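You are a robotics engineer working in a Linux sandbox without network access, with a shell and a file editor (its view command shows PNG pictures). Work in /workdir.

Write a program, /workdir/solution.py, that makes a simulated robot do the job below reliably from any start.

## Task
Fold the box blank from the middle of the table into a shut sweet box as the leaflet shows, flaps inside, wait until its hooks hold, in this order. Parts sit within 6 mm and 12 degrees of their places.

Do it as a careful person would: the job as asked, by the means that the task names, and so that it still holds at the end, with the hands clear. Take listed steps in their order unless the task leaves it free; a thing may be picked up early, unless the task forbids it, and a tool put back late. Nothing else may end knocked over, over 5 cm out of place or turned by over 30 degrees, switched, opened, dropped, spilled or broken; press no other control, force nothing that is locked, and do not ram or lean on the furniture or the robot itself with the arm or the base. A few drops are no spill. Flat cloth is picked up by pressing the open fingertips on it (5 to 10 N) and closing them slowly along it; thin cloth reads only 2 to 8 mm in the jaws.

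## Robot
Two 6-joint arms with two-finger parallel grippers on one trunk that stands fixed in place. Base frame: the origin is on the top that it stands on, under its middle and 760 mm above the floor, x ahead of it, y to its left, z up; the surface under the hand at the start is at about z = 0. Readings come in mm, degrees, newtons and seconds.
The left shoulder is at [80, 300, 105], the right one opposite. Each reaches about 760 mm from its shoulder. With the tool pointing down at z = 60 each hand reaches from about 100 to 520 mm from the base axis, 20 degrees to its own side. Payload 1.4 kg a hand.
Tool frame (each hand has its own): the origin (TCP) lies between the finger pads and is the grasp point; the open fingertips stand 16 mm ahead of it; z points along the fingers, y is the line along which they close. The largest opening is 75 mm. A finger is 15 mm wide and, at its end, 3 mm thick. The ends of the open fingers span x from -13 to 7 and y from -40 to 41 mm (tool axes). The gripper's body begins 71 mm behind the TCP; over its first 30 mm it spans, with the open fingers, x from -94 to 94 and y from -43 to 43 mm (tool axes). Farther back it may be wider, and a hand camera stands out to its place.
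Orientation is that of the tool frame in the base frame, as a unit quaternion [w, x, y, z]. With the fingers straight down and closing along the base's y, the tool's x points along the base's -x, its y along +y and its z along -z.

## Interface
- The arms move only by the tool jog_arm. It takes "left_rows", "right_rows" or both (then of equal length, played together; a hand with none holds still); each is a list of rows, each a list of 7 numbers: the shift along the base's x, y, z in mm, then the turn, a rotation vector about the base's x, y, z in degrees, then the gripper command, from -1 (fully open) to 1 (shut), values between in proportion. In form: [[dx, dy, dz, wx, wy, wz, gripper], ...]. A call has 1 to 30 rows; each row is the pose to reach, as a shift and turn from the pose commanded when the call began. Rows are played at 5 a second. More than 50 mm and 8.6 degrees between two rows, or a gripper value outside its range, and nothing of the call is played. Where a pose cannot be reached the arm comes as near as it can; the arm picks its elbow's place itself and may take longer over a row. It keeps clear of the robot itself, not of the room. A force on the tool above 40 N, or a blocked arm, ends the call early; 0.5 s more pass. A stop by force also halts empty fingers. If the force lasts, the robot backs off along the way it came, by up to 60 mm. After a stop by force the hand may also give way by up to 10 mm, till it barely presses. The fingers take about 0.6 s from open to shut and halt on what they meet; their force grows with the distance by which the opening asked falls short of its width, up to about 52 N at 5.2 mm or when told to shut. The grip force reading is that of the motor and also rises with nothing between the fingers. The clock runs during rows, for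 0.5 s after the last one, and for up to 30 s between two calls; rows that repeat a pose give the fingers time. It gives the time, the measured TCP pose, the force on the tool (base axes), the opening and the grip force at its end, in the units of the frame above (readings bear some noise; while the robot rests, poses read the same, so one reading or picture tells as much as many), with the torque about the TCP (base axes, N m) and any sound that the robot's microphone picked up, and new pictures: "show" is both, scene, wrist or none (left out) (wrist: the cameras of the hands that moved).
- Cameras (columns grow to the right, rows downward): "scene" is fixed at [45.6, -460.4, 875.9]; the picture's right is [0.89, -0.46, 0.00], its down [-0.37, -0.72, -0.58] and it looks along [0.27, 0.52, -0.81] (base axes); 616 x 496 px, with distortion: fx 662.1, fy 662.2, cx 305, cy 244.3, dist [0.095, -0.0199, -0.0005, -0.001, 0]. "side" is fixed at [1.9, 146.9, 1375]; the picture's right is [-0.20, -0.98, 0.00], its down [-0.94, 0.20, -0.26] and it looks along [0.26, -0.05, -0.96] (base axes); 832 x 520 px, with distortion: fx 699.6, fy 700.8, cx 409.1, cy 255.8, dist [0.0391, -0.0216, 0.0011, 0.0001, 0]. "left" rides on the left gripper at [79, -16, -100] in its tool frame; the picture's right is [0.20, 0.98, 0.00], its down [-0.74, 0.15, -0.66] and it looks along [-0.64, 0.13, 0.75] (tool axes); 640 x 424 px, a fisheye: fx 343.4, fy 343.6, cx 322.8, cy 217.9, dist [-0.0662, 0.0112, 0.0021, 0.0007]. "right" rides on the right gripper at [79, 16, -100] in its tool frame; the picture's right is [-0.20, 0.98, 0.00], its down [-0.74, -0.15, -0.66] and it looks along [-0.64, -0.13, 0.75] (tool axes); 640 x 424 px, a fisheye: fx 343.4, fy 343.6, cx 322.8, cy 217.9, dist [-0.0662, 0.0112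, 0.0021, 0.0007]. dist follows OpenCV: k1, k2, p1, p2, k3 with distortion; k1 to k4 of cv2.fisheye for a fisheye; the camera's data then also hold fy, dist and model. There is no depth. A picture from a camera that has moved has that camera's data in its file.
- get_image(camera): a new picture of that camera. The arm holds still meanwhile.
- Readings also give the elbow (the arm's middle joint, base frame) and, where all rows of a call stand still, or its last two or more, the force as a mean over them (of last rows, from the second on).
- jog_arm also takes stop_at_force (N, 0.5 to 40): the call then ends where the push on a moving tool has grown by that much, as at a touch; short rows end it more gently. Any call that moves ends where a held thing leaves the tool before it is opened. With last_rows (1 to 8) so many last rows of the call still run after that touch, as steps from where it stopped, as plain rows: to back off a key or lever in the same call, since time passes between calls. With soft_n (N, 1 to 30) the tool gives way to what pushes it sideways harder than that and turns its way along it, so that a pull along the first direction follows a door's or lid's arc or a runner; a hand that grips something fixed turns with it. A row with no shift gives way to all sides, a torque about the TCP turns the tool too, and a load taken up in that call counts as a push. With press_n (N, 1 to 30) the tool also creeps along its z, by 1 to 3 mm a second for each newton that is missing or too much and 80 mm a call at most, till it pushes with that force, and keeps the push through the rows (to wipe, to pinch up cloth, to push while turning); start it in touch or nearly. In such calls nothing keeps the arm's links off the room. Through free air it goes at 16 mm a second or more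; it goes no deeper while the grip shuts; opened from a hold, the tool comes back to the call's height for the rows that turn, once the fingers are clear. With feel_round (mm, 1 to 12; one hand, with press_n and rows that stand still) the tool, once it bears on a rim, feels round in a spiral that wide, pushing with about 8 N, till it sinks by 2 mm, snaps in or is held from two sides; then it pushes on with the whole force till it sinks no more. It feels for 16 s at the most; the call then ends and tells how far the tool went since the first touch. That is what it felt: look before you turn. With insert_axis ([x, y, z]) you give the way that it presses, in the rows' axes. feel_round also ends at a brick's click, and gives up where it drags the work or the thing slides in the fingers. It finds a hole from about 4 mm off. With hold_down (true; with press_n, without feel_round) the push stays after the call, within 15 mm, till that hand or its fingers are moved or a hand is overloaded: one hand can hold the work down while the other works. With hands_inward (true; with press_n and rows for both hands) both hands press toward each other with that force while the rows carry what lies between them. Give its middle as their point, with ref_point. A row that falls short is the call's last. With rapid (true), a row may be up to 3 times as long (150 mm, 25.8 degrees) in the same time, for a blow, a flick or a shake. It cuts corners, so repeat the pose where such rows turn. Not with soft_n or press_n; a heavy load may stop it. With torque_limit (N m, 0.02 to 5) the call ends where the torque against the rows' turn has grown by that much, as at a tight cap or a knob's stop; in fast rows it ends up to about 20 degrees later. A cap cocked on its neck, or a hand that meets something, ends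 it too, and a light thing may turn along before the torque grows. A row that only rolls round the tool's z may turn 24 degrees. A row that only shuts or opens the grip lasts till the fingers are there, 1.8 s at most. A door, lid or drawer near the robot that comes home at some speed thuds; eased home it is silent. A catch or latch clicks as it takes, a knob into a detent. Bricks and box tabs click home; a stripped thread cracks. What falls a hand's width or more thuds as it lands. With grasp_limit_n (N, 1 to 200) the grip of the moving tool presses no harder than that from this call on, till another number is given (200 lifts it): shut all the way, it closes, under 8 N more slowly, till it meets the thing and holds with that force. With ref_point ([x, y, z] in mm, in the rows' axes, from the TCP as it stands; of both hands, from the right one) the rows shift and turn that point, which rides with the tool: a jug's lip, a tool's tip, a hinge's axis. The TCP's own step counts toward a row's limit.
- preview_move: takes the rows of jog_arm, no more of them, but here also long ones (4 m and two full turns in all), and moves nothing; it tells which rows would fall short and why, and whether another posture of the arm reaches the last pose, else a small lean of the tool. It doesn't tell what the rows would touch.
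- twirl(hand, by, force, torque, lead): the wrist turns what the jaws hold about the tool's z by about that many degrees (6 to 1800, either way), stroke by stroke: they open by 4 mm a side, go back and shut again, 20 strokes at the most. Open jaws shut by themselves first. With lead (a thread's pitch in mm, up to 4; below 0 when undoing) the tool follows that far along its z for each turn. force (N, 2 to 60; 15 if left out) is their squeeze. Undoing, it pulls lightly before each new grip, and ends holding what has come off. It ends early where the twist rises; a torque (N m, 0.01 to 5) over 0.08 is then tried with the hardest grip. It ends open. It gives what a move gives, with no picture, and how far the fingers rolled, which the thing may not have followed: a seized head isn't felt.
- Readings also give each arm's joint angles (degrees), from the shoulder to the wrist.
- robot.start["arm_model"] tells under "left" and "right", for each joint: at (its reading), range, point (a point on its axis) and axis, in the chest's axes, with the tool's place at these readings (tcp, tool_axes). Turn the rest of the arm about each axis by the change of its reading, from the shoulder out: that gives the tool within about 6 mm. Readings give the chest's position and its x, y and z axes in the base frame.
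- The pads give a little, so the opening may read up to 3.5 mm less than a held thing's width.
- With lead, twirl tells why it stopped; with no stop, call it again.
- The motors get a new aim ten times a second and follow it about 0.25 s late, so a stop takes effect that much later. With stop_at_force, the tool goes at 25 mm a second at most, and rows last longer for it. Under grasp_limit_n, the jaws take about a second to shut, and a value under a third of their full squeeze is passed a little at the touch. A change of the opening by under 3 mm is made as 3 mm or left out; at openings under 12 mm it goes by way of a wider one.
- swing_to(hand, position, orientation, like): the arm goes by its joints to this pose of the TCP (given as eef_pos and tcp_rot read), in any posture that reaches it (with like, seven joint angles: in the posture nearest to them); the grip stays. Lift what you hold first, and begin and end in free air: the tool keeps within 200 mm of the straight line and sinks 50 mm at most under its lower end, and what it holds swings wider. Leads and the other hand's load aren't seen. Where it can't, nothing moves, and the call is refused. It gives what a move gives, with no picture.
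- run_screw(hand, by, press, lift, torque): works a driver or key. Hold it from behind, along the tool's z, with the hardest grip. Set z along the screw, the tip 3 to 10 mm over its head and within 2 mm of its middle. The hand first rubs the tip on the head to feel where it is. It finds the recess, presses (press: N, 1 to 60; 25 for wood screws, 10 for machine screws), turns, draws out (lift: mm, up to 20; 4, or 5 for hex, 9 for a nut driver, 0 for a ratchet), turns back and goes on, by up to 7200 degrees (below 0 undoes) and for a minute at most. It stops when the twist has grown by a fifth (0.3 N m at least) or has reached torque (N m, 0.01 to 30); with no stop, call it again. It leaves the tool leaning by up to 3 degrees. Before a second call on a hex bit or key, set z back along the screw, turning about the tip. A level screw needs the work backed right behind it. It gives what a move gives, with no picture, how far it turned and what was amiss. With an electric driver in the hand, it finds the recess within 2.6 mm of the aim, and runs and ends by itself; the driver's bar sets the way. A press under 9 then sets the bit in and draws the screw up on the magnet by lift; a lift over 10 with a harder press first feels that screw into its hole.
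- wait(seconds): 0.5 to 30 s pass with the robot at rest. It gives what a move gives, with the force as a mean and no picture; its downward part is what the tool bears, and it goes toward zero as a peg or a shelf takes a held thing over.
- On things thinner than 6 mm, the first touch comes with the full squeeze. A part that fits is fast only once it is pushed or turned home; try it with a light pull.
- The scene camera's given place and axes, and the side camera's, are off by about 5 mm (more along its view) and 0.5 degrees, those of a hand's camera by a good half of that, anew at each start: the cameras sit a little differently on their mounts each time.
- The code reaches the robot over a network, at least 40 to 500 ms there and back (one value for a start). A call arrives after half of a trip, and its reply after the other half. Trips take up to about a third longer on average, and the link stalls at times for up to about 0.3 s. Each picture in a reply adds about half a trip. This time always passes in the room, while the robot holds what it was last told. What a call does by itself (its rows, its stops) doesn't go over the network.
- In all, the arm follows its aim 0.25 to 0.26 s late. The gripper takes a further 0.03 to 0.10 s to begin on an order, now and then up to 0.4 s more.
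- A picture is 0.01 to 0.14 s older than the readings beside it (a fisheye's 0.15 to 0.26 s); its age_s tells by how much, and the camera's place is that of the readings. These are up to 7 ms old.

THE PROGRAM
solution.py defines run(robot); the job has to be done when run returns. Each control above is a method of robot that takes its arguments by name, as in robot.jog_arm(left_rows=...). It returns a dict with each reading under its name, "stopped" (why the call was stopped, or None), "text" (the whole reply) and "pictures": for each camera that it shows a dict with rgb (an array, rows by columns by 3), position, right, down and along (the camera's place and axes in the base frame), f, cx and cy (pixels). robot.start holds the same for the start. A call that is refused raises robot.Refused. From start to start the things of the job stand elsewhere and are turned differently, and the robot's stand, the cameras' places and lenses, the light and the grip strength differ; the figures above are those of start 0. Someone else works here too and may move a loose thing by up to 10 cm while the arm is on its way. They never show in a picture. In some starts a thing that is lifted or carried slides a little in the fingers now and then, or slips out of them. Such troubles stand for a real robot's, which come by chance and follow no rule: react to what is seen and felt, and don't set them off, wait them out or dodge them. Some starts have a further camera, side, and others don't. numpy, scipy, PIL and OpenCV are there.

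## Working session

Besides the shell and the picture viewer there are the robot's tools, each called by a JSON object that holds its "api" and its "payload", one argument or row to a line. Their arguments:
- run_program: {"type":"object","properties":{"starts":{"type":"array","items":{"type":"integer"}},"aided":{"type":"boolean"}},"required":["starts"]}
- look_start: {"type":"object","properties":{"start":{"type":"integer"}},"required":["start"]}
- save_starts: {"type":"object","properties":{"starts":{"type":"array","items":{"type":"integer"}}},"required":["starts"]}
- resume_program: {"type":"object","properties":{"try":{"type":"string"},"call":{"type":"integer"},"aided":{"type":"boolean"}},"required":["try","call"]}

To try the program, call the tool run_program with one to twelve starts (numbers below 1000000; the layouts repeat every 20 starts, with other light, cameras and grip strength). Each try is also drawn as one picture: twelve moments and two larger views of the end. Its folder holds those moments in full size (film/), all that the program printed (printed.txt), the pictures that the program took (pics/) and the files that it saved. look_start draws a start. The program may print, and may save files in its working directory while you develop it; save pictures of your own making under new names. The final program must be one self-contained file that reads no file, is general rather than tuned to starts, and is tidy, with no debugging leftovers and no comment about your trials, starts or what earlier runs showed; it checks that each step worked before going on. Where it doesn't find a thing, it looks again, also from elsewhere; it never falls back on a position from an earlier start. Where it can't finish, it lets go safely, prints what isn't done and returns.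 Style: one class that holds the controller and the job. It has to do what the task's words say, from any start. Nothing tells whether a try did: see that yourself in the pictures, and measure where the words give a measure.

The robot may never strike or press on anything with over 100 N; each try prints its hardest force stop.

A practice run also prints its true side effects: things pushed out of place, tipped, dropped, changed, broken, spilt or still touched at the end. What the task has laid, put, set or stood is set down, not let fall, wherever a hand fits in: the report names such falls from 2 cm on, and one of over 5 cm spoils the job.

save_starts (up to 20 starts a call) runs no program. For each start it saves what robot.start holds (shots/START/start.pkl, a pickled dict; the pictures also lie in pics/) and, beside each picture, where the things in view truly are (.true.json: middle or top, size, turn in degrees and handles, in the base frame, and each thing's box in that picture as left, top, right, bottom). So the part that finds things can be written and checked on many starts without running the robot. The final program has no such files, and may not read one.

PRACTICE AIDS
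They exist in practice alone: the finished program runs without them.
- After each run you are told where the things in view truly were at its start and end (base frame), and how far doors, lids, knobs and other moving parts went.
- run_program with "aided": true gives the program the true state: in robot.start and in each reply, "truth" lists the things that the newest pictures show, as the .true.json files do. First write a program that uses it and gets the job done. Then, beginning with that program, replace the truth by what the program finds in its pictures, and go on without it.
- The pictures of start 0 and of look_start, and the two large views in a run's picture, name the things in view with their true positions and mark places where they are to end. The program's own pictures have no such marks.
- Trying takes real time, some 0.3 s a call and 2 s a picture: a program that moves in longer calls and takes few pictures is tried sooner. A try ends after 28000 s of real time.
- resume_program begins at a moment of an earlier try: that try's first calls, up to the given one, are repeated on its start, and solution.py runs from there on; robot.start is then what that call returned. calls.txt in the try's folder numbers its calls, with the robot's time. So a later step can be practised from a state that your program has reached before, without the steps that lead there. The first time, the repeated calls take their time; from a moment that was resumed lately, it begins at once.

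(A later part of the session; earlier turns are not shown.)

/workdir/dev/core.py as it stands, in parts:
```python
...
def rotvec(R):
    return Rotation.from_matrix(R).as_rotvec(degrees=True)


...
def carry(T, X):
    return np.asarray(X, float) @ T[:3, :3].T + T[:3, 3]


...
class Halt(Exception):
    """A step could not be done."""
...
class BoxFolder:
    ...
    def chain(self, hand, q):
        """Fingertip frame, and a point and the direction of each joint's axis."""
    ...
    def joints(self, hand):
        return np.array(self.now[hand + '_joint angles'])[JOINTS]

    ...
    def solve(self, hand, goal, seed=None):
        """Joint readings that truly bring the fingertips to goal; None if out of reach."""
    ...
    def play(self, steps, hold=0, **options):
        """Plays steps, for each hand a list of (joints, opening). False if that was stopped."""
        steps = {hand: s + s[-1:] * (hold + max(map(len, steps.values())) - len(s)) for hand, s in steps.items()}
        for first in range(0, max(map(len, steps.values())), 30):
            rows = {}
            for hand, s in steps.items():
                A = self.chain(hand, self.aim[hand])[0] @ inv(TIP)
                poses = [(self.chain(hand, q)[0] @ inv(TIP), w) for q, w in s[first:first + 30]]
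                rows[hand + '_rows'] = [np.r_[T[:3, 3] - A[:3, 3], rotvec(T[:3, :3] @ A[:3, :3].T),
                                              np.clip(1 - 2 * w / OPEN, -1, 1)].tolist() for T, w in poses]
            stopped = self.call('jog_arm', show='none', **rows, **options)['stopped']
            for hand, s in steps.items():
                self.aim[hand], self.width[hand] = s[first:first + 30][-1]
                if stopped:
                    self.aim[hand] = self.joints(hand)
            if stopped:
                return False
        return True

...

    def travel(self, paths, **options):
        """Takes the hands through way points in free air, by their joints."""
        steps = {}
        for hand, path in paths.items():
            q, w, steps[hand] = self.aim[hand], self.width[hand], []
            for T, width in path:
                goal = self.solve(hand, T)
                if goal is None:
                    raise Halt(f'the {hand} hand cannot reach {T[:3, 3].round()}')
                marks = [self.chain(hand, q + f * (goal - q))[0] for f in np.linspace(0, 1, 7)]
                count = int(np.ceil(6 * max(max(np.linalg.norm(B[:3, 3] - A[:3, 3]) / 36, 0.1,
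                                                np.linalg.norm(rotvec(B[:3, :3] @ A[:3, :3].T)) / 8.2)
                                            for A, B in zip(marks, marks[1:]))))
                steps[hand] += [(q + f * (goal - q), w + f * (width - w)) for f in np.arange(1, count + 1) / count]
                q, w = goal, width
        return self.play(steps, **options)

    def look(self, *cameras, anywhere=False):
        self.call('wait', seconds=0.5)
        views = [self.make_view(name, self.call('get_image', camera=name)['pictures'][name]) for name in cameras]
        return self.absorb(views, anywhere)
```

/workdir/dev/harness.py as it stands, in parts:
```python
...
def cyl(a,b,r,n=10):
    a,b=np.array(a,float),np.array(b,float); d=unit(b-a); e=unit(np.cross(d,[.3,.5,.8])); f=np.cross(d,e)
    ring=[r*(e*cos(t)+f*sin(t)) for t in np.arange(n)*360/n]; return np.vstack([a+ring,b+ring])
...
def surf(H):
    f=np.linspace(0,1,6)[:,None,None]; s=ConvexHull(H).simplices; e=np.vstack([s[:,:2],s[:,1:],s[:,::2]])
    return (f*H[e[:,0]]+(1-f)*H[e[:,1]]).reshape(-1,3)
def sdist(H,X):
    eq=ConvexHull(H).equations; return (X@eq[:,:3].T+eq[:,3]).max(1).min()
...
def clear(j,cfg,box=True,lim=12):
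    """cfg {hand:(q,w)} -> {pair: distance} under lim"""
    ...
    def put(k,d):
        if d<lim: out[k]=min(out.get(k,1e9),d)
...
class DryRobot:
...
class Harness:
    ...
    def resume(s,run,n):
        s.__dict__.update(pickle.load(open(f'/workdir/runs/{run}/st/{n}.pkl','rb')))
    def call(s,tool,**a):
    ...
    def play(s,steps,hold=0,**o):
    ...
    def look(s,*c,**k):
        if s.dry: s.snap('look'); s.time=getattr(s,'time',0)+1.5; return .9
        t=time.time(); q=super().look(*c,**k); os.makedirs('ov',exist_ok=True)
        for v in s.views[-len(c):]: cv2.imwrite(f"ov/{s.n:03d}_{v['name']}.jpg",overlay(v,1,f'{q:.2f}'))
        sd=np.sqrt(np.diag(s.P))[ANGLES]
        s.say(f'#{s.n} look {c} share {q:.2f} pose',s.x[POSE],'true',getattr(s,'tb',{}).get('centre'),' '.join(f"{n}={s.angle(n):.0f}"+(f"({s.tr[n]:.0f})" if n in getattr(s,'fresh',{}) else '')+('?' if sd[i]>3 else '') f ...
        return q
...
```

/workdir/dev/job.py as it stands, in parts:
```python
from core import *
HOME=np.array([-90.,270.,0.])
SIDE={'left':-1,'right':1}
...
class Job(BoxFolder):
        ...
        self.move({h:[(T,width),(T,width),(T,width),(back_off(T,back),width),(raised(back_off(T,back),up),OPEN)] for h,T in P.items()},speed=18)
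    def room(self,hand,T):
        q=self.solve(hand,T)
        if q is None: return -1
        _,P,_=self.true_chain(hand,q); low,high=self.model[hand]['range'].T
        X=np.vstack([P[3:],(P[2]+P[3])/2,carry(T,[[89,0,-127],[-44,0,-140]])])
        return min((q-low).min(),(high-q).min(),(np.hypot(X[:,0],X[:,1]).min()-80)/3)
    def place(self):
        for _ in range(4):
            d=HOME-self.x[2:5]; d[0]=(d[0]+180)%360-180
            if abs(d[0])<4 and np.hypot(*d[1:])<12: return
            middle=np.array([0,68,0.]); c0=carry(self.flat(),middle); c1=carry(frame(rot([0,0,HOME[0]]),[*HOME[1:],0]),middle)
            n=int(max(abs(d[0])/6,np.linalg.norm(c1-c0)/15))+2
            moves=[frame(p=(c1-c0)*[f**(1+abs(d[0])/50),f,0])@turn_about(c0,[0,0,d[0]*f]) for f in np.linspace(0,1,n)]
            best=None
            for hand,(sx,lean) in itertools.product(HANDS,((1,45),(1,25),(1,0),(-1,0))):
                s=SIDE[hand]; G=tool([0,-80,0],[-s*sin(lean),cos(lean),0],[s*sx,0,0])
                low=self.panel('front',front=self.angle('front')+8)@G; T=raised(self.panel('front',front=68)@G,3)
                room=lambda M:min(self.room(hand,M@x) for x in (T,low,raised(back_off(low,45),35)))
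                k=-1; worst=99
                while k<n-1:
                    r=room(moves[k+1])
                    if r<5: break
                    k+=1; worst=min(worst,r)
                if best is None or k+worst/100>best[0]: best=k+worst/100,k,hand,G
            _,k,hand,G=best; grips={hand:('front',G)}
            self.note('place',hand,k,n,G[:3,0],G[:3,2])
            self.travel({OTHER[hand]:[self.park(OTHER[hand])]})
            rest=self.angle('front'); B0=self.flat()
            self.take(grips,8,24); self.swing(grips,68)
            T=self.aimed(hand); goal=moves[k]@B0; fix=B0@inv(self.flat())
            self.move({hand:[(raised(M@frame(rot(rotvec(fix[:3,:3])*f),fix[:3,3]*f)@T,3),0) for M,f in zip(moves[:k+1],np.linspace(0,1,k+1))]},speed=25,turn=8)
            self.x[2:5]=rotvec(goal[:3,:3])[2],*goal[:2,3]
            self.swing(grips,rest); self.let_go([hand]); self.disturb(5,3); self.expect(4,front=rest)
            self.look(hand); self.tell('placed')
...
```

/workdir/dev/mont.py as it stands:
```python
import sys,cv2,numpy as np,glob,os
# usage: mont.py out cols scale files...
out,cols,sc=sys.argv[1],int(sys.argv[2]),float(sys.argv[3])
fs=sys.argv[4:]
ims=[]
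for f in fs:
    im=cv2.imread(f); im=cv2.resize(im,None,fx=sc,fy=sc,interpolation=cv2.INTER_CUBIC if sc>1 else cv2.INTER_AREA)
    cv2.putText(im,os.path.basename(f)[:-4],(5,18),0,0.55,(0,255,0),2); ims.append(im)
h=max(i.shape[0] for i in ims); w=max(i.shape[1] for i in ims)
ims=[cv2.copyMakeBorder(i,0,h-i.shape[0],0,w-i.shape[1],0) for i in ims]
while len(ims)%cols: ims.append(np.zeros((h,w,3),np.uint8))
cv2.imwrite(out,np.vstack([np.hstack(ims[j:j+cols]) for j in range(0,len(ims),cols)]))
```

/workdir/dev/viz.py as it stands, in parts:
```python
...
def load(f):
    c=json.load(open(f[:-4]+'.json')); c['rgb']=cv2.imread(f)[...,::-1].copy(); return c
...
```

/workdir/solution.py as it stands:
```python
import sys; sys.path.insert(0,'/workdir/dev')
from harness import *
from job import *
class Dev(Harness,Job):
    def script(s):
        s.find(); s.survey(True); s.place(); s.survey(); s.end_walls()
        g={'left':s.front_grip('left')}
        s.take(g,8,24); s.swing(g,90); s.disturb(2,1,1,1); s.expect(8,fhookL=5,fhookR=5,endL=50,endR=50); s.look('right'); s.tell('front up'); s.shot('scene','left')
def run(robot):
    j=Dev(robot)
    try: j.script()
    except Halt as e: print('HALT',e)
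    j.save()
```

{"api": "run_program", "payload": {
  "starts": [0],
  "aided": true
}}

```text
start 0: the program ran to its end; ended at 109 s after 63 calls; force stops 0; side effects: none; picture: runs/010_start0/film.png
truly, at the start (base frame, mm): box blank middle [290.0, -10.0, 1.0], turned -81.0 degrees; far front hook tab middle [426.0, 342.0, 26.0], turned to 20.0 degrees (shut 90.0, open 0.0); far lid corner tab middle [359.0, 224.0, 14.0], turned to 16.0 degrees (shut 90.0, open 0.0); far front hook tab middle [355.0, 400.0, 12.0], turned to -0.0 degrees (shut 90.0, open 0.0); far end wall middle [478.0, 396.0, 25.0], turned to 22.0 degrees (shut 90.0, open 0.0); front wall middle [342.0, 408.0, 20.0], turned to 13.0 degrees (shut 90.0, open 0.0); near lid corner tab middle [343.0, 399.0, 3.0], turned to 0.0 degrees (shut 90.0, open 0.0); near lid corner tab middle [334.0, 395.0, 2.0], turned to 0.0 degrees (shut 90.0, open 0.0); near lid corner tab middle [337.0, 410.0, 4.0], turned to 0.0 degrees (shut 90.0, open 0.0); mobile phone middle [311.0, -378.0, 5.0], turned -93.0 degrees; far lid side flap middle [367.0, 161.0, 11.0], turned to 33.9 degrees (shut 90.0, open 0.0); near lid corner tab middle [300.0, 392.0, 1.0], turned to 0.0 degrees (shut 90.0, open 0.0); tuck flap middle [256.0, 210.0, 9.0], turned to 34.0 degrees (shut 90.0, open 0.0); box blank middle [392.0, 468.0, 16.0], turned -130.0 degrees; near lid side flap middle [603.0, -261.0, 139.0], turned to 88.7 degrees (shut 90.0, open 0.0); front wall middle [322.0, 462.0, 14.0], turned to -0.0 degrees (shut 90.0, open 0.0)
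truly, at the end (base frame, mm): box blank middle [244.0, -21.0, 1.0], turned -133.0 degrees; near back hook tab middle [226.0, 102.0, 16.0], turned to 61.5 degrees (shut 90.0, open 0.0); near end wall middle [166.0, 53.0, 16.0], turned to 37.4 degrees (shut 90.0, open 0.0); back wall middle [299.0, 36.0, 1.0], turned to -0.2 degrees (shut 90.0, open 0.0); near front hook tab middle [122.0, 6.0, 22.0], turned to 17.7 degrees (shut 90.0, open 0.0); far front hook tab middle [277.0, -143.0, 20.0], turned to 9.9 degrees (shut 90.0, open 0.0); front wall middle [196.0, -72.0, 20.0], turned to 50.7 degrees (shut 90.0, open 0.0); near lid side flap middle [279.0, 164.0, 10.0], turned to 31.6 degrees (shut 90.0, open 0.0); lid middle [352.0, 93.0, 1.0], turned to 0.3 degrees (shut 90.0, open 0.0); far end wall middle [325.0, -98.0, 10.0], turned to 23.6 degrees (shut 90.0, open 0.0); far back hook tab middle [374.0, -39.0, 8.0], turned to 23.8 degrees (shut 90.0, open 0.0); near lid corner tab middle [322.0, 205.0, 21.0], turned to 41.8 degrees (shut 90.0, open 0.0); tuck flap middle [397.0, 140.0, 9.0], turned to 33.5 degrees (shut 90.0, open 0.0); far lid side flap middle [427.0, 23.0, 11.0], turned to 33.6 degrees (shut 90.0, open 0.0); far lid corner tab middle [472.0, 68.0, 14.0], turned to 15.9 degrees (shut 90.0, open 0.0); mobile phone middle [311.0, -378.0, 5.0], turned -93.0 degrees
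truly, parts that move: far front hook tab turns from 90 (shut) to 0 (open) degrees: 20 at the start, 20 to 20 on the way, 20 at the end; far lid corner tab turns from 90 (shut) to 0 (open) degrees: 16 at the start, 15.9 to 16 on the way, 15.9 at the end; far front hook tab turns from 90 (shut) to 0 (open) degrees: -0 at the start, -0 to -0 on the way, -0 at the end; far end wall turns from 90 (shut) to 0 (open) degrees: 22 at the start, 22 to 23.9 on the way, 23.6 at the end; front wall turns from 90 (shut) to 0 (open) degrees: 13 at the start, 13 to 13 on the way, 13 at the end; near lid corner tab turns from 90 (shut) to 0 (open) degrees: 0 at the start, 0 to 0 on the way, 0 at the end; near lid corner tab turns from 90 (shut) to 0 (open) degrees: 0 at the start, 0 to 0 on the way, 0 at the end; near lid corner tab turns from 90 (shut) to 0 (open) degrees: 0 at the start, 0 to 0 on the way, 0 at the end
place right 9 18 [-1. -0.  0.] [-0.  1.  0.]
#20 t=43.0 placed T: ([244.0, -21.0, 1.0], -43, 0) front=51 fhookL=18 fhookR=10 cornerL=42 endL=37 sideL=32 endR=24 back=-0 bhookL=62 tuck=34 | 
place right 8 9 [0.9 0.4 0. ] [-0.4  0.9  0. ]
#32 t=62.5 placed T: ([244.0, -21.0, 1.0], -43, 0) front=51 fhookL=18 cornerL=42 sideL=32 endL=37 fhookR=10 bhookL=62 tuck=34 lid=0 | 
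#46 t=83.4 ends taken T: ([244.0, -21.0, 1.0], -43, 0) sideL=32 fhookR=10 bhookL=62 lid=0 back=-0 front=51 cornerL=42 tuck=34 endR=24 endL=37 sideR=34 bhookR=24 fhookL=18 cornerR=16 | 
#47 t=86.6 ends up T: ([244.0, -21.0, 1.0], -43, 0) bhookL=62 back=-0 fhookR=10 front=51 lid=0 sideL=32 endR=24 endL=37 cornerL=42 tuck=34 bhookR=24 sideR=34 fhookL=18 cornerR=16 | 
#53 t=93.5 ends done T: ([244.0, -21.0, 1.0], -43, 0) sideL=32 bhookL=62 cornerL=42 fhookR=10 lid=0 back=-0 tuck=34 front=51 endR=24 endL=37 sideR=34 cornerR=16 bhookR=24 fhookL=18 | 
#61 t=107.7 front up T: ([244.0, -21.0, 1.0], -43, 0) bhookL=62 endL=37 back=-0 fhookL=18 fhookR=10 front=51 sideL=32 lid=0 endR=24 bhookR=24 cornerL=42 tuck=34 sideR=34 cornerR=16 |
```

```bash
cd /workdir; grep -v "^      T:" runs/010_start0/full.txt | cut -c1-250 | sed -n 6,32p; ls runs/010_start0/ov; python3 dev/mont.py tmp/m.png 3 0.8 $(ls runs/010_start0/ov/*.jpg | sed -n 5,10p)
```

```text
#9 t=19.8 place:78 | l at [ 31.  257.2 149.4] err [-0.1 -0.1  0.6] [-0.2  0.  -0.2] F [ 1.3 -1.9  0.4] w 74.9
#10 t=22.5 take:41 | r at [  0.3 -91.   96.3] err [ 0.3 -1.5 -0.1] [-0.2 -0.1  0.2] F [5.  0.4 1. ] w 74.9
#12 look ('right',) share 0.86 pose [  0.    0.    9.2 289.8  -8.2   1.2] true [290.0, -10.0, 1.0] front=52(52) back=-1(-1) lid=1(1) tuck=27(34) endR=21(24) fhookR=14(10) bhookR=21 sideR=30(34) cornerR=18(16) endL=38(38) fhookL=20(20) bhookL=60(62) s
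#13 t=31.7 take:43 | r at [ -0.2 -67.4  23.8] err [-0.2 -0.4  1.3] [-0.  -0.3  0.2] F [-0.3 -0.9  2.1] w 23.7
#14 t=33.3 take:44 | r at [ -0.6 -65.8  24.5] err [-0.6  1.3  2. ] [ 0.6 -0.2  0.2] F [-0.5 -0.   2. ] w 0.3
#15 t=34.5 swing:47 | r at [ -0.4 -62.2  26.4] err [-0.4  1.5  2.3] [ 0.8 -0.3  0.2] F [-5.2 -2.1  2.3] w 0.3
#16 t=37.3 place:82 | r at [-101.1  -43.7   27.7] err [0.4 0.7 0.6] [ 0.2 -0.3  0.2] F [-0.7 -1.5 -0.5] w 0.3
#17 t=38.9 swing:47 | r at [  0.2 -67.5  23.5] err [0.2 2.5 3.1] [0.8 0.  0.2] F [0.4 1.8 2.9] w 0.3
#18 t=41.7 let_go:51 | r at [ -0.1 -97.7  90.2] err [-0.1  0.  -0.7] [ 0.2 -0.2  0.2] F [ 0.6 -1.1 -3.8] w 74.9
#20 look ('right',) share 0.82 pose [  0.1   0.1 -42.1 244.3 -19.3   1.2] true [244.0, -21.0, 1.0] front=52(51) back=-1(-0) lid=1 tuck=27(34) endR=21(24) fhookR=14(10) bhookR=21 sideR=30 cornerR=17 endL=38(37) fhookL=21(18) bhookL=60(62) sideL=29(32)
== #20 t=43.0 placed T: ([244.0, -21.0, 1.0], -43, 0) front=51 fhookL=18 fhookR=10 cornerL=42 endL=37 sideL=32 endR=24 back=-0 bhookL=62 tuck=34 | 
== place right 8 9 [0.9 0.4 0. ] [-0.4  0.9  0. ]
#21 t=45.0 place:78 | l at [-154.7  223.8  149.4] err [-0.6 -0.   0.8] [-0.1 -0.1  0.3] F [ 0.3 -0.4 -0.1] w 74.9
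    > right hand out of reach, approached as far as the arm can: row 12 (row 12: the arm would meet the robot's body; short by 4.0 mm and 9.0 degrees)
#22 t=48.2 take:41 | r at [   6.3 -137.5   72.3] err [-12.6 -50.3 -20.7] [-26.6  38.8 -83.1] F [-1.7 -1.  -1.6] w 74.9
#24 look ('right',) share 0.64 pose [  0.1   0.1 -42.4 243.6 -19.7   1.2] true [244.0, -21.0, 1.0] front=52(51) back=-1 lid=1 tuck=27(34) endR=21(24) fhookR=14(10) bhookR=21 sideR=30 cornerR=17 endL=38(37) fhookL=21(18) bhookL=60(62) sideL=29(32) cor
    > right hand out of reach, approached as far as the arm can: row 1 (row 1: the arm would meet the robot's body; short by 13.0 mm and 0.0 degrees)
#25 t=51.2 take:43 | r at [   7.3 -136.9   70.1] err [  7.3 -70.   47.5] [-26.6  38.6 -82.9] F [0.6 1.7 0.9] w 58.0
#26 t=53.0 take:44 | r at [   6.9 -137.    70.1] err [  7.  -70.1  47.5] [-26.6  38.6 -82.8] F [ 0.   0.7 -1. ] w 0.0
#27 t=54.2 swing:47 | r at [   8.1 -133.    70.9] err [  8.2 -69.3  46.8] [-26.2  27.2 -87.4] F [-1.  -2.9 -2.1] w 0.0
#28 t=56.8 place:82 | r at [-34.3 -83.2  73.4] err [  6.7 -72.6  46.4] [  2.   37.8 -86.5] F [ 1.2 -2.7 -2.2] w 0.0
#29 t=58.4 swing:47 | r at [  57.1 -113.2   67.5] err [ 57.1 -43.2  47.1] [-27.   49.4 -75.6] F [-1.  -0.1 -0.8] w 0.0
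#30 t=61.2 let_go:51 | r at [  75.4 -138.3  134. ] err [ 56.6 -43.2  46.4] [-26.9  49.5 -75.7] F [-0.1 -0.7 -2.8] w 74.9
#32 look ('right',) share 0.12 pose [  0.    0.  -90.3 273.6  -1.    1.2] true [244.0, -21.0, 1.0] front=54(51) back=-1 lid=1(0) tuck=27(34) endR=21 fhookR=14(10) bhookR=21 sideR=30 cornerR=17 endL=38(37) fhookL=21(18) bhookL=60(62) sideL=29(32) corn
== #32 t=62.5 placed T: ([244.0, -21.0, 1.0], -43, 0) front=51 fhookL=18 cornerL=42 sideL=32 endL=37 fhookR=10 bhookL=62 tuck=34 lid=0 | 
    > right hand out of reach, approached as far as the arm can: row 8 (row 8: joint 4 at its end (1 is at the shoulder); short by 12.0 mm and 6.0 degrees)
#33 t=65.5 survey:35 | l at [-134.8  -69.6  123.7] err [-1.  -0.2 -0.5] [ 0.1 -0.   0. ] F [1.5 1.6 0.9] w 74.9 | r at [ 163.8 -105.8  148.6] err [ 29.  -37.9  24.4] [  4.1   3.5 -77.3] F [-2.1  0.1  1.9] w 74.9
004_left.jpg
004_right.jpg
008_left.jpg
008_right.jpg
012_right.jpg
020_right.jpg
024_right.jpg
032_right.jpg
036_left.jpg
036_right.jpg
040_left.jpg
040_right.jpg
044_left.jpg
044_right.jpg
048_scene.jpg
053_left.jpg
053_right.jpg
056_left.jpg
061_right.jpg
062_scene.jpg
063_left.jpg
```

View /workdir/tmp/m.png

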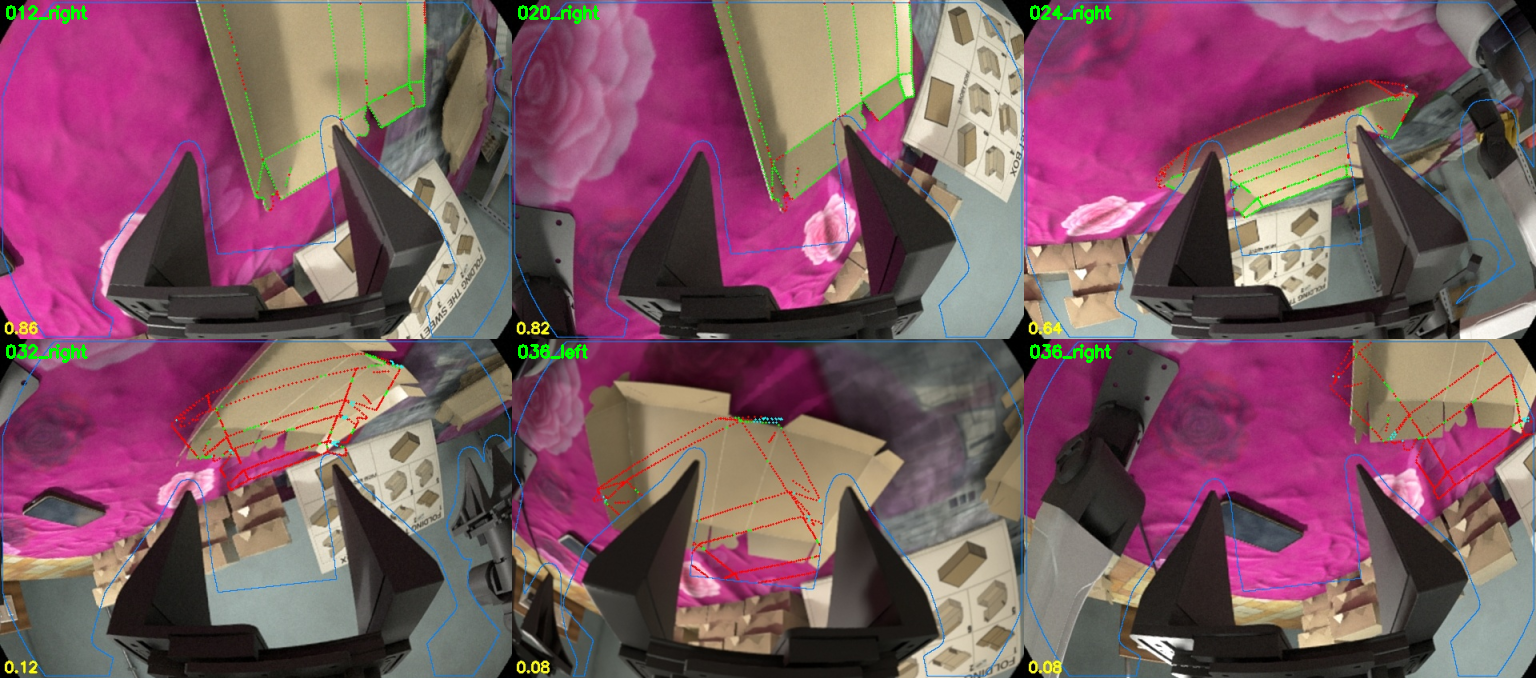

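```bash
cd /workdir; grep "out of reach" runs/010_start0/full.txt | cut -c1-250; cat > tmp/t.py <<'E'
import sys; sys.path.insert(0,'dev'); sys.path.insert(0,'.')
from harness import *
import solution
j=solution.Dev(DryRobot())
for n in (22,25,26):
  j.resume('010_start0',n); j.x[21:]=0
  cfg={h:(j.joints(h),75) for h in HANDS}
  print(j.joints('right'),{k:round(d) for k,d in clear(j,cfg,False,90).items() if 'pole' in k})
  T,P,A=j.chain('right',j.joints('right')); print(P[2:],carry(T,[[89,18,-127],[79,16,-116],[0,0,0]]))
c=load('runs/010_start0/pics/024_right.png') if os.path.exists('runs/010_start0/pics/024_right.png') else None
print(sorted(os.listdir('runs/010_start0/pics'))[8:30:2])
E
python3 tmp/t.py
```

```text
    > right hand out of reach, approached as far as the arm can: row 12 (row 12: the arm would meet the robot's body; short by 4.0 mm and 9.0 degrees)
    > right hand out of reach, approached as far as the arm can: row 1 (row 1: the arm would meet the robot's body; short by 13.0 mm and 0.0 degrees)
    > right hand out of reach, approached as far as the arm can: row 8 (row 8: joint 4 at its end (1 is at the shoulder); short by 12.0 mm and 6.0 degrees)
    > right hand out of reach, approached as far as the arm can: row 12 (row 12: joint 6 at its end (1 is at the shoulder); short by 5.0 mm and 6.0 degrees)
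[ 47.3 -43.5 145.7  44.8  76.8   6.8] {}
[[ -49.7 -419.   296.6]
 [ 121.3 -233.7  303.5]
 [ 171.1 -179.8  262.9]
 [ 155.4 -184.9  212.6]] [[  58.5 -235.   132. ]
 [  68.6 -224.8  127.7]
 [ 154.6 -128.8   69.8]]
[ 47.3 -43.5 145.8  44.7  76.8   6.8] {}
[[ -49.7 -419.   296.6]
 [ 121.4 -233.7  303. ]
 [ 171.1 -179.8  262.5]
 [ 155.4 -184.9  212.1]] [[  58.5 -235.   131.5]
 [  68.6 -224.8  127.2]
 [ 154.6 -128.8   69.4]]
[ 47.4 -43.5 145.8  44.7  76.8   6.8] {}
[[ -49.5 -419.2  296.6]
 [ 121.2 -233.6  303. ]
 [ 170.9 -179.6  262.5]
 [ 155.2 -184.7  212.1]] [[  58.4 -235.   131.5]
 [  68.5 -224.8  127.2]
 [ 154.3 -128.7   69.4]]
['003_left.json', '004_right.json', '008_left.json', '009_right.json', '014_right.json', '025_right.json', '030_right.json', '040_right.json', '044_left.json', '045_right.json', '048_left.json']
```

```bash
cd /workdir; python3 - <<'E'
s=open('dev/core.py').read()
s=s.replace("""            stopped = self.call('jog_arm', show='none', **rows, **options)['stopped']
""","""            reply = self.call('jog_arm', show='none', **rows, **options)
            short = 'out of reach' in reply['text']
            stopped = reply['stopped'] or short
""")
s=s.replace("""            if stopped:
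                return False
""","""            if short:
                raise Halt('an arm fell short of its way')
            if stopped:
                return False
""")
a=s.index("    def travel(self"); b=s.index("    def look(self")
s=s[:a]+'''    def room(self, hand, q):
        """How far a posture is from the joints' ends (degrees) and from the robot's body (thirds of mm)."""
        if q is None:
            return -1
        T, points, _ = self.chain(hand, q)
        low, high = self.model[hand]['range'].T
        eye, wrist = carry(T, [[89, 0, -127], [-44, 0, -140]])
        trunk = np.linalg.norm(np.vstack([points[3:], eye, wrist])[:, :2], axis=1).min() - 75
        own_arm = np.linalg.norm(eye - np.vstack([np.linspace(points[0], points[1], 3),
                                                  np.linspace(points[1], points[2], 9)]), axis=1).min() - 85
        return min((q - low).min(), (high - q).min(), trunk / 3, own_arm / 3)

    def travel(self, paths, **options):
        """Takes the hands through way points in free air, by their joints; a wrist turns over out in the open."""
        steps = {}
        for hand, path in paths.items():
            q, w, steps[hand] = self.aim[hand], self.width[hand], []
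            for T, width in path:
                goal = self.solve(hand, T)
                if goal is None:
                    raise Halt(f'the {hand} hand cannot reach {T[:3, 3].round()}')
                stations = [goal]
                if min(self.room(hand, a) for a in np.linspace(q, goal, 12)[1:-1]) < 0:
                    stations = [np.r_[(q[0] + goal[0]) / 2, 10, 88, 70, 90, a[5]] for a in (q, goal)] + [goal]
                for goal in stations:
                    marks = [self.chain(hand, a)[0] for a in np.linspace(q, goal, 7)]
                    count = int(np.ceil(6 * max(max(np.linalg.norm(B[:3, 3] - A[:3, 3]) / 36, 0.1,
                                                    np.linalg.norm(rotvec(B[:3, :3] @ A[:3, :3].T)) / 8.2)
                                                for A, B in zip(marks, marks[1:]))))
                    steps[hand] += [(q + f * (goal - q), w + f * (width - w)) for f in np.arange(1, count + 1) / count]
                    q, w = goal, width
        return self.play(steps, **options)

'''+s[b:]
open('dev/core.py','w').write(s)
s=open('dev/job.py').read()
a=s.index("    def room(self"); b=s.index("    def place(self")
s=s[:a]+s[b:]
s=s.replace("self.room(hand,M@x)","self.room(hand,self.solve(hand,M@x))").replace("HOME=np.array([-90.,270.,0.])","HOME=np.array([-90.,278.,0.])")
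open('dev/job.py','w').write(s)
s=open('dev/harness.py').read()
s=s.replace("""            if box:
""","""            if n in('f','rack','cam','motor'):
                for nm,o in (('base',cyl([60,300*(1 if h=='left' else -1),0],[60,300*(1 if h=='left' else -1),140],48)),H[h][-1]):
                    if near(a,o): put(f'{h[0]}.{n}/{nm}',sdist(o,surf(a)))
            if box:
""")
open('dev/harness.py','w').write(s)
E
python3 tmp/dry.py | cut -c1-150
```

```text
  survey:35 lr rows 10 margin 7 
  survey:35 lr rows 6 margin 14 
place right 9 18 [-1. -0.  0.] [-0.  1.  0.]
  place:72 l rows 11 margin 12 
  take:41 r rows 10 margin 16 
  take:43 r rows 7 margin 30 r.f/front=5
  take:44 r rows 1 margin 46 r.f/front=1
  swing:47 r rows 2 margin 41 r.f/front=-2
  place:76 r rows 10 margin 24 r.f/front=-2 r.f/fhookL=2 r.f/endL=8
  swing:47 r rows 4 margin 13 r.f/front=-3
  let_go:51 r rows 9 margin 13 r.f/front=12
place right 8 9 [0.9 0.4 0. ] [-0.4  0.9  0. ]
  place:72 l rows 1 margin 12 
  take:41 r rows 33 margin 18 
  take:43 r rows 7 margin 21 r.f/front=5
  take:44 r rows 1 margin 21 r.f/front=0
  swing:47 r rows 2 margin 26 r.f/front=-2
  place:76 r rows 9 margin 29 r.f/front=-2
  swing:47 r rows 4 margin 36 r.f/front=-2
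  let_go:51 r rows 9 margin 36 r.w5/pole=10 r.f/table=11 r.w4/pole=12 r.f/front=12
  survey:35 lr rows 10 margin 13 
  survey:35 lr rows 6 margin 15 
  take:41 lr rows 13 margin 16 
  take:43 lr rows 7 margin 33 r.f/table=4 r.f/endR=5 l.f/endL=5 l.f/table=11
  take:44 lr rows 2 margin 34 r.f/endR=-2 l.f/endL=-2 r.f/table=10
  swing:47 lr rows 12 margin 27 l.f/endL=-2 r.f/endR=-1
  swing:47 lr rows 8 margin 31 l.f/endL=-1 r.f/endR=-1
  let_go:51 lr rows 9 margin 34 r.f/endR=12 l.f/endL=12
  take:41 l rows 16 margin 21 
  take:43 l rows 6 margin 13 l.f/front=5 l.rack/front=5
  take:44 l rows 1 margin 14 l.f/front=-3 l.rack/front=5
  swing:47 l rows 6 margin 16 l.f/front=-4 l.rack/front=5
time 89.99999999999994
['0:look', '1:look', '2:look', '3:look', '4:look', '5:look', '6:look', '7:look', '8:look', '9:shot', '10:look', '11:look', '12:look', '13:shot']
```

{"api": "run_program", "payload": {
  "starts": [0],
  "aided": true
}}

```text
start 0: the program ran to its end; ended at 116 s after 64 calls; force stops 0; side effects: blank front is still touched; picture: runs/011_start0/film.png
truly, at the start (base frame, mm): box blank middle [290.0, -10.0, 1.0], turned -81.0 degrees; far front hook tab middle [426.0, 342.0, 26.0], turned to 20.0 degrees (shut 90.0, open 0.0); far lid corner tab middle [359.0, 224.0, 14.0], turned to 16.0 degrees (shut 90.0, open 0.0); far front hook tab middle [355.0, 400.0, 12.0], turned to -0.0 degrees (shut 90.0, open 0.0); far end wall middle [478.0, 396.0, 25.0], turned to 22.0 degrees (shut 90.0, open 0.0); front wall middle [342.0, 408.0, 20.0], turned to 13.0 degrees (shut 90.0, open 0.0); near lid corner tab middle [343.0, 399.0, 3.0], turned to 0.0 degrees (shut 90.0, open 0.0); near lid corner tab middle [334.0, 395.0, 2.0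], turned to 0.0 degrees (shut 90.0, open 0.0); near lid corner tab middle [337.0, 410.0, 4.0], turned to 0.0 degrees (shut 90.0, open 0.0); mobile phone middle [311.0, -378.0, 5.0], turned -93.0 degrees; far lid side flap middle [367.0, 161.0, 11.0], turned to 33.9 degrees (shut 90.0, open 0.0); near lid corner tab middle [300.0, 392.0, 1.0], turned to 0.0 degrees (shut 90.0, open 0.0); tuck flap middle [256.0, 210.0, 9.0], turned to 34.0 degrees (shut 90.0, open 0.0); box blank middle [392.0, 468.0, 16.0], turned -130.0 degrees; near lid side flap middle [603.0, -261.0, 139.0], turned to 88.7 degrees (shut 90.0, open 0.0); front wall middle [322.0, 462.0, 14.0], turned to -0.0 degrees (shut 90.0, open 0.0)
truly, at the end (base frame, mm): box blank middle [285.0, -4.0, 1.0], turned 180.0 degrees; front wall middle [230.0, -4.0, 26.0], turned to 89.0 degrees (shut 90.0, open 0.0); near front hook tab middle [231.0, 104.0, 23.0], turned to 2.5 degrees (shut 90.0, open 0.0); near end wall middle [285.0, 102.0, 18.0], turned to 44.1 degrees (shut 90.0, open 0.0); far end wall middle [285.0, -111.0, 19.0], turned to 43.0 degrees (shut 90.0, open 0.0); far front hook tab middle [231.0, -112.0, 25.0], turned to 2.4 degrees (shut 90.0, open 0.0); far back hook tab middle [362.0, -111.0, 9.0], turned to 23.4 degrees (shut 90.0, open 0.0); near back hook tab middle [362.0, 95.0, 16.0], turned to 60.3 degrees (shut 90.0, open 0.0); back wall middle [364.0, -4.0, 1.0], turned to 0.1 degrees (shut 90.0, open 0.0); far lid side flap middle [443.0, -106.0, 12.0], turned to 32.7 degrees (shut 90.0, open 0.0); lid middle [442.0, -4.0, 1.0], turned to -0.1 degrees (shut 90.0, open 0.0); near lid side flap middle [443.0, 98.0, 10.0], turned to 30.8 degrees (shut 90.0, open 0.0); far lid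 corner tab middle [506.0, -108.0, 15.0], turned to 15.8 degrees (shut 90.0, open 0.0); mobile phone middle [311.0, -378.0, 5.0], turned -93.0 degrees; near lid corner tab middle [503.0, 95.0, 20.0], turned to 41.5 degrees (shut 90.0, open 0.0); tuck flap middle [507.0, -4.0, 9.0], turned to 32.3 degrees (shut 90.0, open 0.0)
truly, parts that move: far front hook tab turns from 90 (shut) to 0 (open) degrees: 20 at the start, 20 to 20 on the way, 20 at the end; far lid corner tab turns from 90 (shut) to 0 (open) degrees: 16 at the start, 15.8 to 16 on the way, 15.8 at the end; far front hook tab turns from 90 (shut) to 0 (open) degrees: -0 at the start, -0 to -0 on the way, -0 at the end; far end wall turns from 90 (shut) to 0 (open) degrees: 22 at the start, 22 to 90 on the way, 43 at the end; front wall turns from 90 (shut) to 0 (open) degrees: 13 at the start, 13 to 13 on the way, 13 at the end; near lid corner tab turns from 90 (shut) to 0 (open) degrees: 0 at the start, 0 to 0 on the way, 0 at the end; near lid corner tab turns from 90 (shut) to 0 (open) degrees: 0 at the start, 0 to 0 on the way, 0 at the end; near lid corner tab turns from 90 (shut) to 0 (open) degrees: 0 at the start, 0 to 0 on the way, 0 at the end
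place right 10 18 [-1. -0.  0.] [-0.  1.  0.]
#20 t=43.4 placed T: ([246.0, -22.0, 1.0], -50, 0) front=51 fhookL=18 fhookR=10 cornerL=42 endL=38 sideL=32 endR=24 bhookL=62 back=-0 | 
place right 7 8 [0.9 0.4 0. ] [-0.4  0.9  0. ]
#33 t=68.8 placed T: ([281.0, -3.0, 2.0], -90, 1) front=52 fhookR=10 fhookL=18 endR=23 endL=37 back=1 bhookR=24 bhookL=61 | 
#47 t=90.1 ends taken T: ([281.0, -3.0, 2.0], -90, 1) endR=32 endL=49 fhookL=18 fhookR=10 bhookR=24 bhookL=61 front=52 back=0 sideL=31 sideR=33 lid=-0 cornerL=42 cornerR=16 tuck=33 | 
#48 t=93.4 ends up T: ([282.0, -3.0, 3.0], -90, 2) endR=90 endL=93 fhookR=10 fhookL=17 bhookL=61 bhookR=24 front=51 back=1 sideR=33 sideL=31 lid=-0 cornerL=42 cornerR=16 tuck=33 | thud, thud
#54 t=100.3 ends done T: ([282.0, -3.0, 1.0], -91, 0) endR=44 endL=47 fhookL=17 fhookR=10 bhookL=61 bhookR=24 front=51 sideR=33 sideL=31 back=0 lid=-0 cornerL=42 cornerR=16 | 
#62 t=114.4 front up T: ([285.0, -4.0, 1.0], -90, 0) front=89 fhookL=2 endL=44 endR=43 fhookR=2 bhookR=23 bhookL=60 back=0 sideR=33 lid=-0 sideL=31 cornerR=16 cornerL=42 tuck=32 |
```

```bash
cd /workdir; grep -v "^      T:" runs/011_start0/full.txt | cut -c1-290 | tail -22; python3 dev/mont.py tmp/m.png 3 0.8 $(ls runs/011_start0/ov/*.jpg | tail -6)
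```

```text
#37 look ('left', 'right') share 0.87 pose [ -0.    0.  -89.9 279.2   1.9   1.2] true [281.0, -3.0, 2.0] front=52(52) back=-1(1) lid=1(-0) tuck=27 endR=21(23) fhookR=13(10) bhookR=22(24) sideR=30(33) cornerR=17 endL=38(37) fhookL=20(18) bhookL=60(61) sideL=29(31) cornerL=44(42) 2.6s
#38 t=76.8 survey:35 | l at [-144.     9.5  110.5] err [-0.6  1.   0. ] [0.3 0.2 0.2] F [-2.3 -3.  -3.1] w 74.9 | r at [147.8   8.3 111. ] err [0.6 0.2 0.7] [ 0.2  0.1 -0.2] F [ 2.2 -3.6 -1.7] w 74.6
#41 look ('left', 'right') share 0.87 pose [ -0.1  -0.  -89.8 279.    0.8   1.2] true [281.0, -3.0, 2.0] front=52(52) back=-1(1) lid=1(-0) tuck=27 endR=22(23) fhookR=13(10) bhookR=22(24) sideR=31(33) cornerR=17(16) endL=37(37) fhookL=20(18) bhookL=60(61) sideL=29(31) cornerL=43(42) 2.9s
#42 t=83.0 take:41 | l at [-137.4    0.4   88.8] err [-0.7  0.4 -0.3] [ 0.1  0.4 -0.1] F [-0.1  2.7  0.3] w 74.9 | r at [150.4   0.1  73.2] err [ 0.6  0.1 -0.3] [ 0.3 -0.3  0.3] F [-0.2  1.   1.4] w 74.6
#45 look ('left', 'right') share 0.88 pose [ -0.    0.  -89.4 277.6   0.7   1.2] true [281.0, -3.0, 2.0] front=52(52) back=-1(1) lid=1(-0) tuck=27 endR=22(23) fhookR=11(10) bhookR=22(24) sideR=32(33) cornerR=17(16) endL=37(37) fhookL=20(18) bhookL=60(61) sideL=29(31) cornerL=43(42) 3.6s
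#46 t=88.3 take:43 | l at [-107.    -0.    22.1] err [-0.  -0.   1.9] [ 0.1 -0.2 -0.1] F [ 0.3  4.  -1.1] w 27.8 | r at [111.9   0.4  15.5] err [0.2 0.5 0.9] [0.2 0.  0.2] F [2.6 2.3 0.2] w 28.1
#47 t=90.1 take:44 | l at [-106.7   -1.2   21.2] err [ 0.3 -1.2  1.1] [ 0.2 -0.1 -0. ] F [-0.8  1.7 -0.1] w 0.3 | r at [112.1   0.2  15.3] err [0.4 0.2 0.8] [ 0.1  0.1 -0.1] F [ 0.3 -1.1 -0. ] w 0.3
== #47 t=90.1 ends taken T: ([281.0, -3.0, 2.0], -90, 1) endR=32 endL=49 fhookL=18 fhookR=10 bhookR=24 bhookL=61 front=52 back=0 sideL=31 sideR=33 lid=-0 cornerL=42 cornerR=16 tuck=33 | 
    > heard: thud, thud
#48 t=93.4 swing:47 | l at [-86.8  -0.4  28.4] err [ 1.2 -0.4  1.4] [ 0.3 -0.4 -0.3] F [-2.7 -2.4 -0.3] w 0.3 | r at [89.2  0.4 28.1] err [1.1 0.4 1.2] [ 0.1 -0.   0.2] F [ 4.7 -2.3 -1.1] w 0.3
== #48 t=93.4 ends up T: ([282.0, -3.0, 3.0], -90, 2) endR=90 endL=93 fhookR=10 fhookL=17 bhookL=61 bhookR=24 front=51 back=1 sideR=33 sideL=31 lid=-0 cornerL=42 cornerR=16 tuck=33 | thud, thud
#50 t=96.2 swing:47 | l at [-105.4    0.3   22.9] err [0.2 0.3 1.6] [ 0.1  0.  -0.1] F [0.6 0.2 1.7] w 0.3 | r at [106.3   0.5  21.1] err [ 0.6  0.5 -0. ] [-0.1 -0.5 -0.3] F [-0.4  0.8  0.5] w 0.3
#51 t=99.0 let_go:51 | l at [-133.7   -0.4   91.6] err [-0.5 -0.3 -0.2] [-0.3  0.1  0. ] F [ 0.7 -0.1 -1.9] w 74.9 | r at [134.2  -0.4  90.6] err [ 0.8 -0.4 -1. ] [-0.3 -0.4  0.1] F [ 0.4 -0.9 -1.6] w 74.9
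#54 look ('left', 'right') share 0.81 pose [  0.1  -0.1 -89.3 278.3  -0.6   1.2] true [282.0, -3.0, 1.0] front=52(51) back=-1(0) lid=1(-0) tuck=27 endR=45(44) fhookR=10(10) bhookR=22(24) sideR=32(33) cornerR=17(16) endL=46(47) fhookL=20(17) bhookL=60(61) sideL=28(31) cornerL=43(42) 3.1s
== #54 t=100.3 ends done T: ([282.0, -3.0, 1.0], -91, 0) endR=44 endL=47 fhookL=17 fhookR=10 bhookL=61 bhookR=24 front=51 sideR=33 sideL=31 back=0 lid=-0 cornerL=42 cornerR=16 | 
#55 t=105.3 take:41 | l at [-67.5 -82.4  84.4] err [-0.5  0.2 -0.7] [-0.5  0.2  0. ] F [ 0.6  1.5 -0.1] w 74.9
#57 look ('left',) share 0.81 pose [  0.1  -0.1 -89.1 277.    0.1   1.2] true [282.0, -3.0, 1.0] front=52(51) back=-1(0) lid=1(-0) tuck=28(33) endR=44(44) fhookR=10(10) bhookR=22(24) sideR=31(33) cornerR=17(16) endL=46(47) fhookL=20(17) bhookL=60(61) sideL=28(31) cornerL=43 2.3s
#58 t=109.6 take:43 | l at [-35.2 -67.   23.1] err [-0.2 -0.1  0.6] [-0.1  0.  -0.3] F [-4.4 -2.2 -2. ] w 23.7
#59 t=111.2 take:44 | l at [-34.2 -65.7  24.2] err [0.8 1.2 1.6] [ 0.2 -0.4  0. ] F [-0.5 -0.9 -0.2] w 0.3
#60 t=113.2 swing:47 | l at [-34.5 -51.6  27.7] err [0.6 2.3 1.7] [ 0.9 -0.4  0.1] F [-0.6 -3.5  0.1] w 0.3
#62 look ('right',) share 0.71 pose [ -0.3  -0.1 -88.7 279.7  -0.5   1.6] true [285.0, -4.0, 1.0] front=90(89) back=-1(0) lid=1(-0) tuck=28(32) endR=43(43) fhookR=5(2) bhookR=22(23) sideR=32(33) cornerR=17(16) endL=42(44) fhookL=5(2)? bhookL=60(60) sideL=28(31) cornerL=43(42) 2.9s
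== #62 t=114.4 front up T: ([285.0, -4.0, 1.0], -90, 0) front=89 fhookL=2 endL=44 endR=43 fhookR=2 bhookR=23 bhookL=60 back=0 sideR=33 lid=-0 sideL=31 cornerR=16 cornerL=42 tuck=32 | 
```

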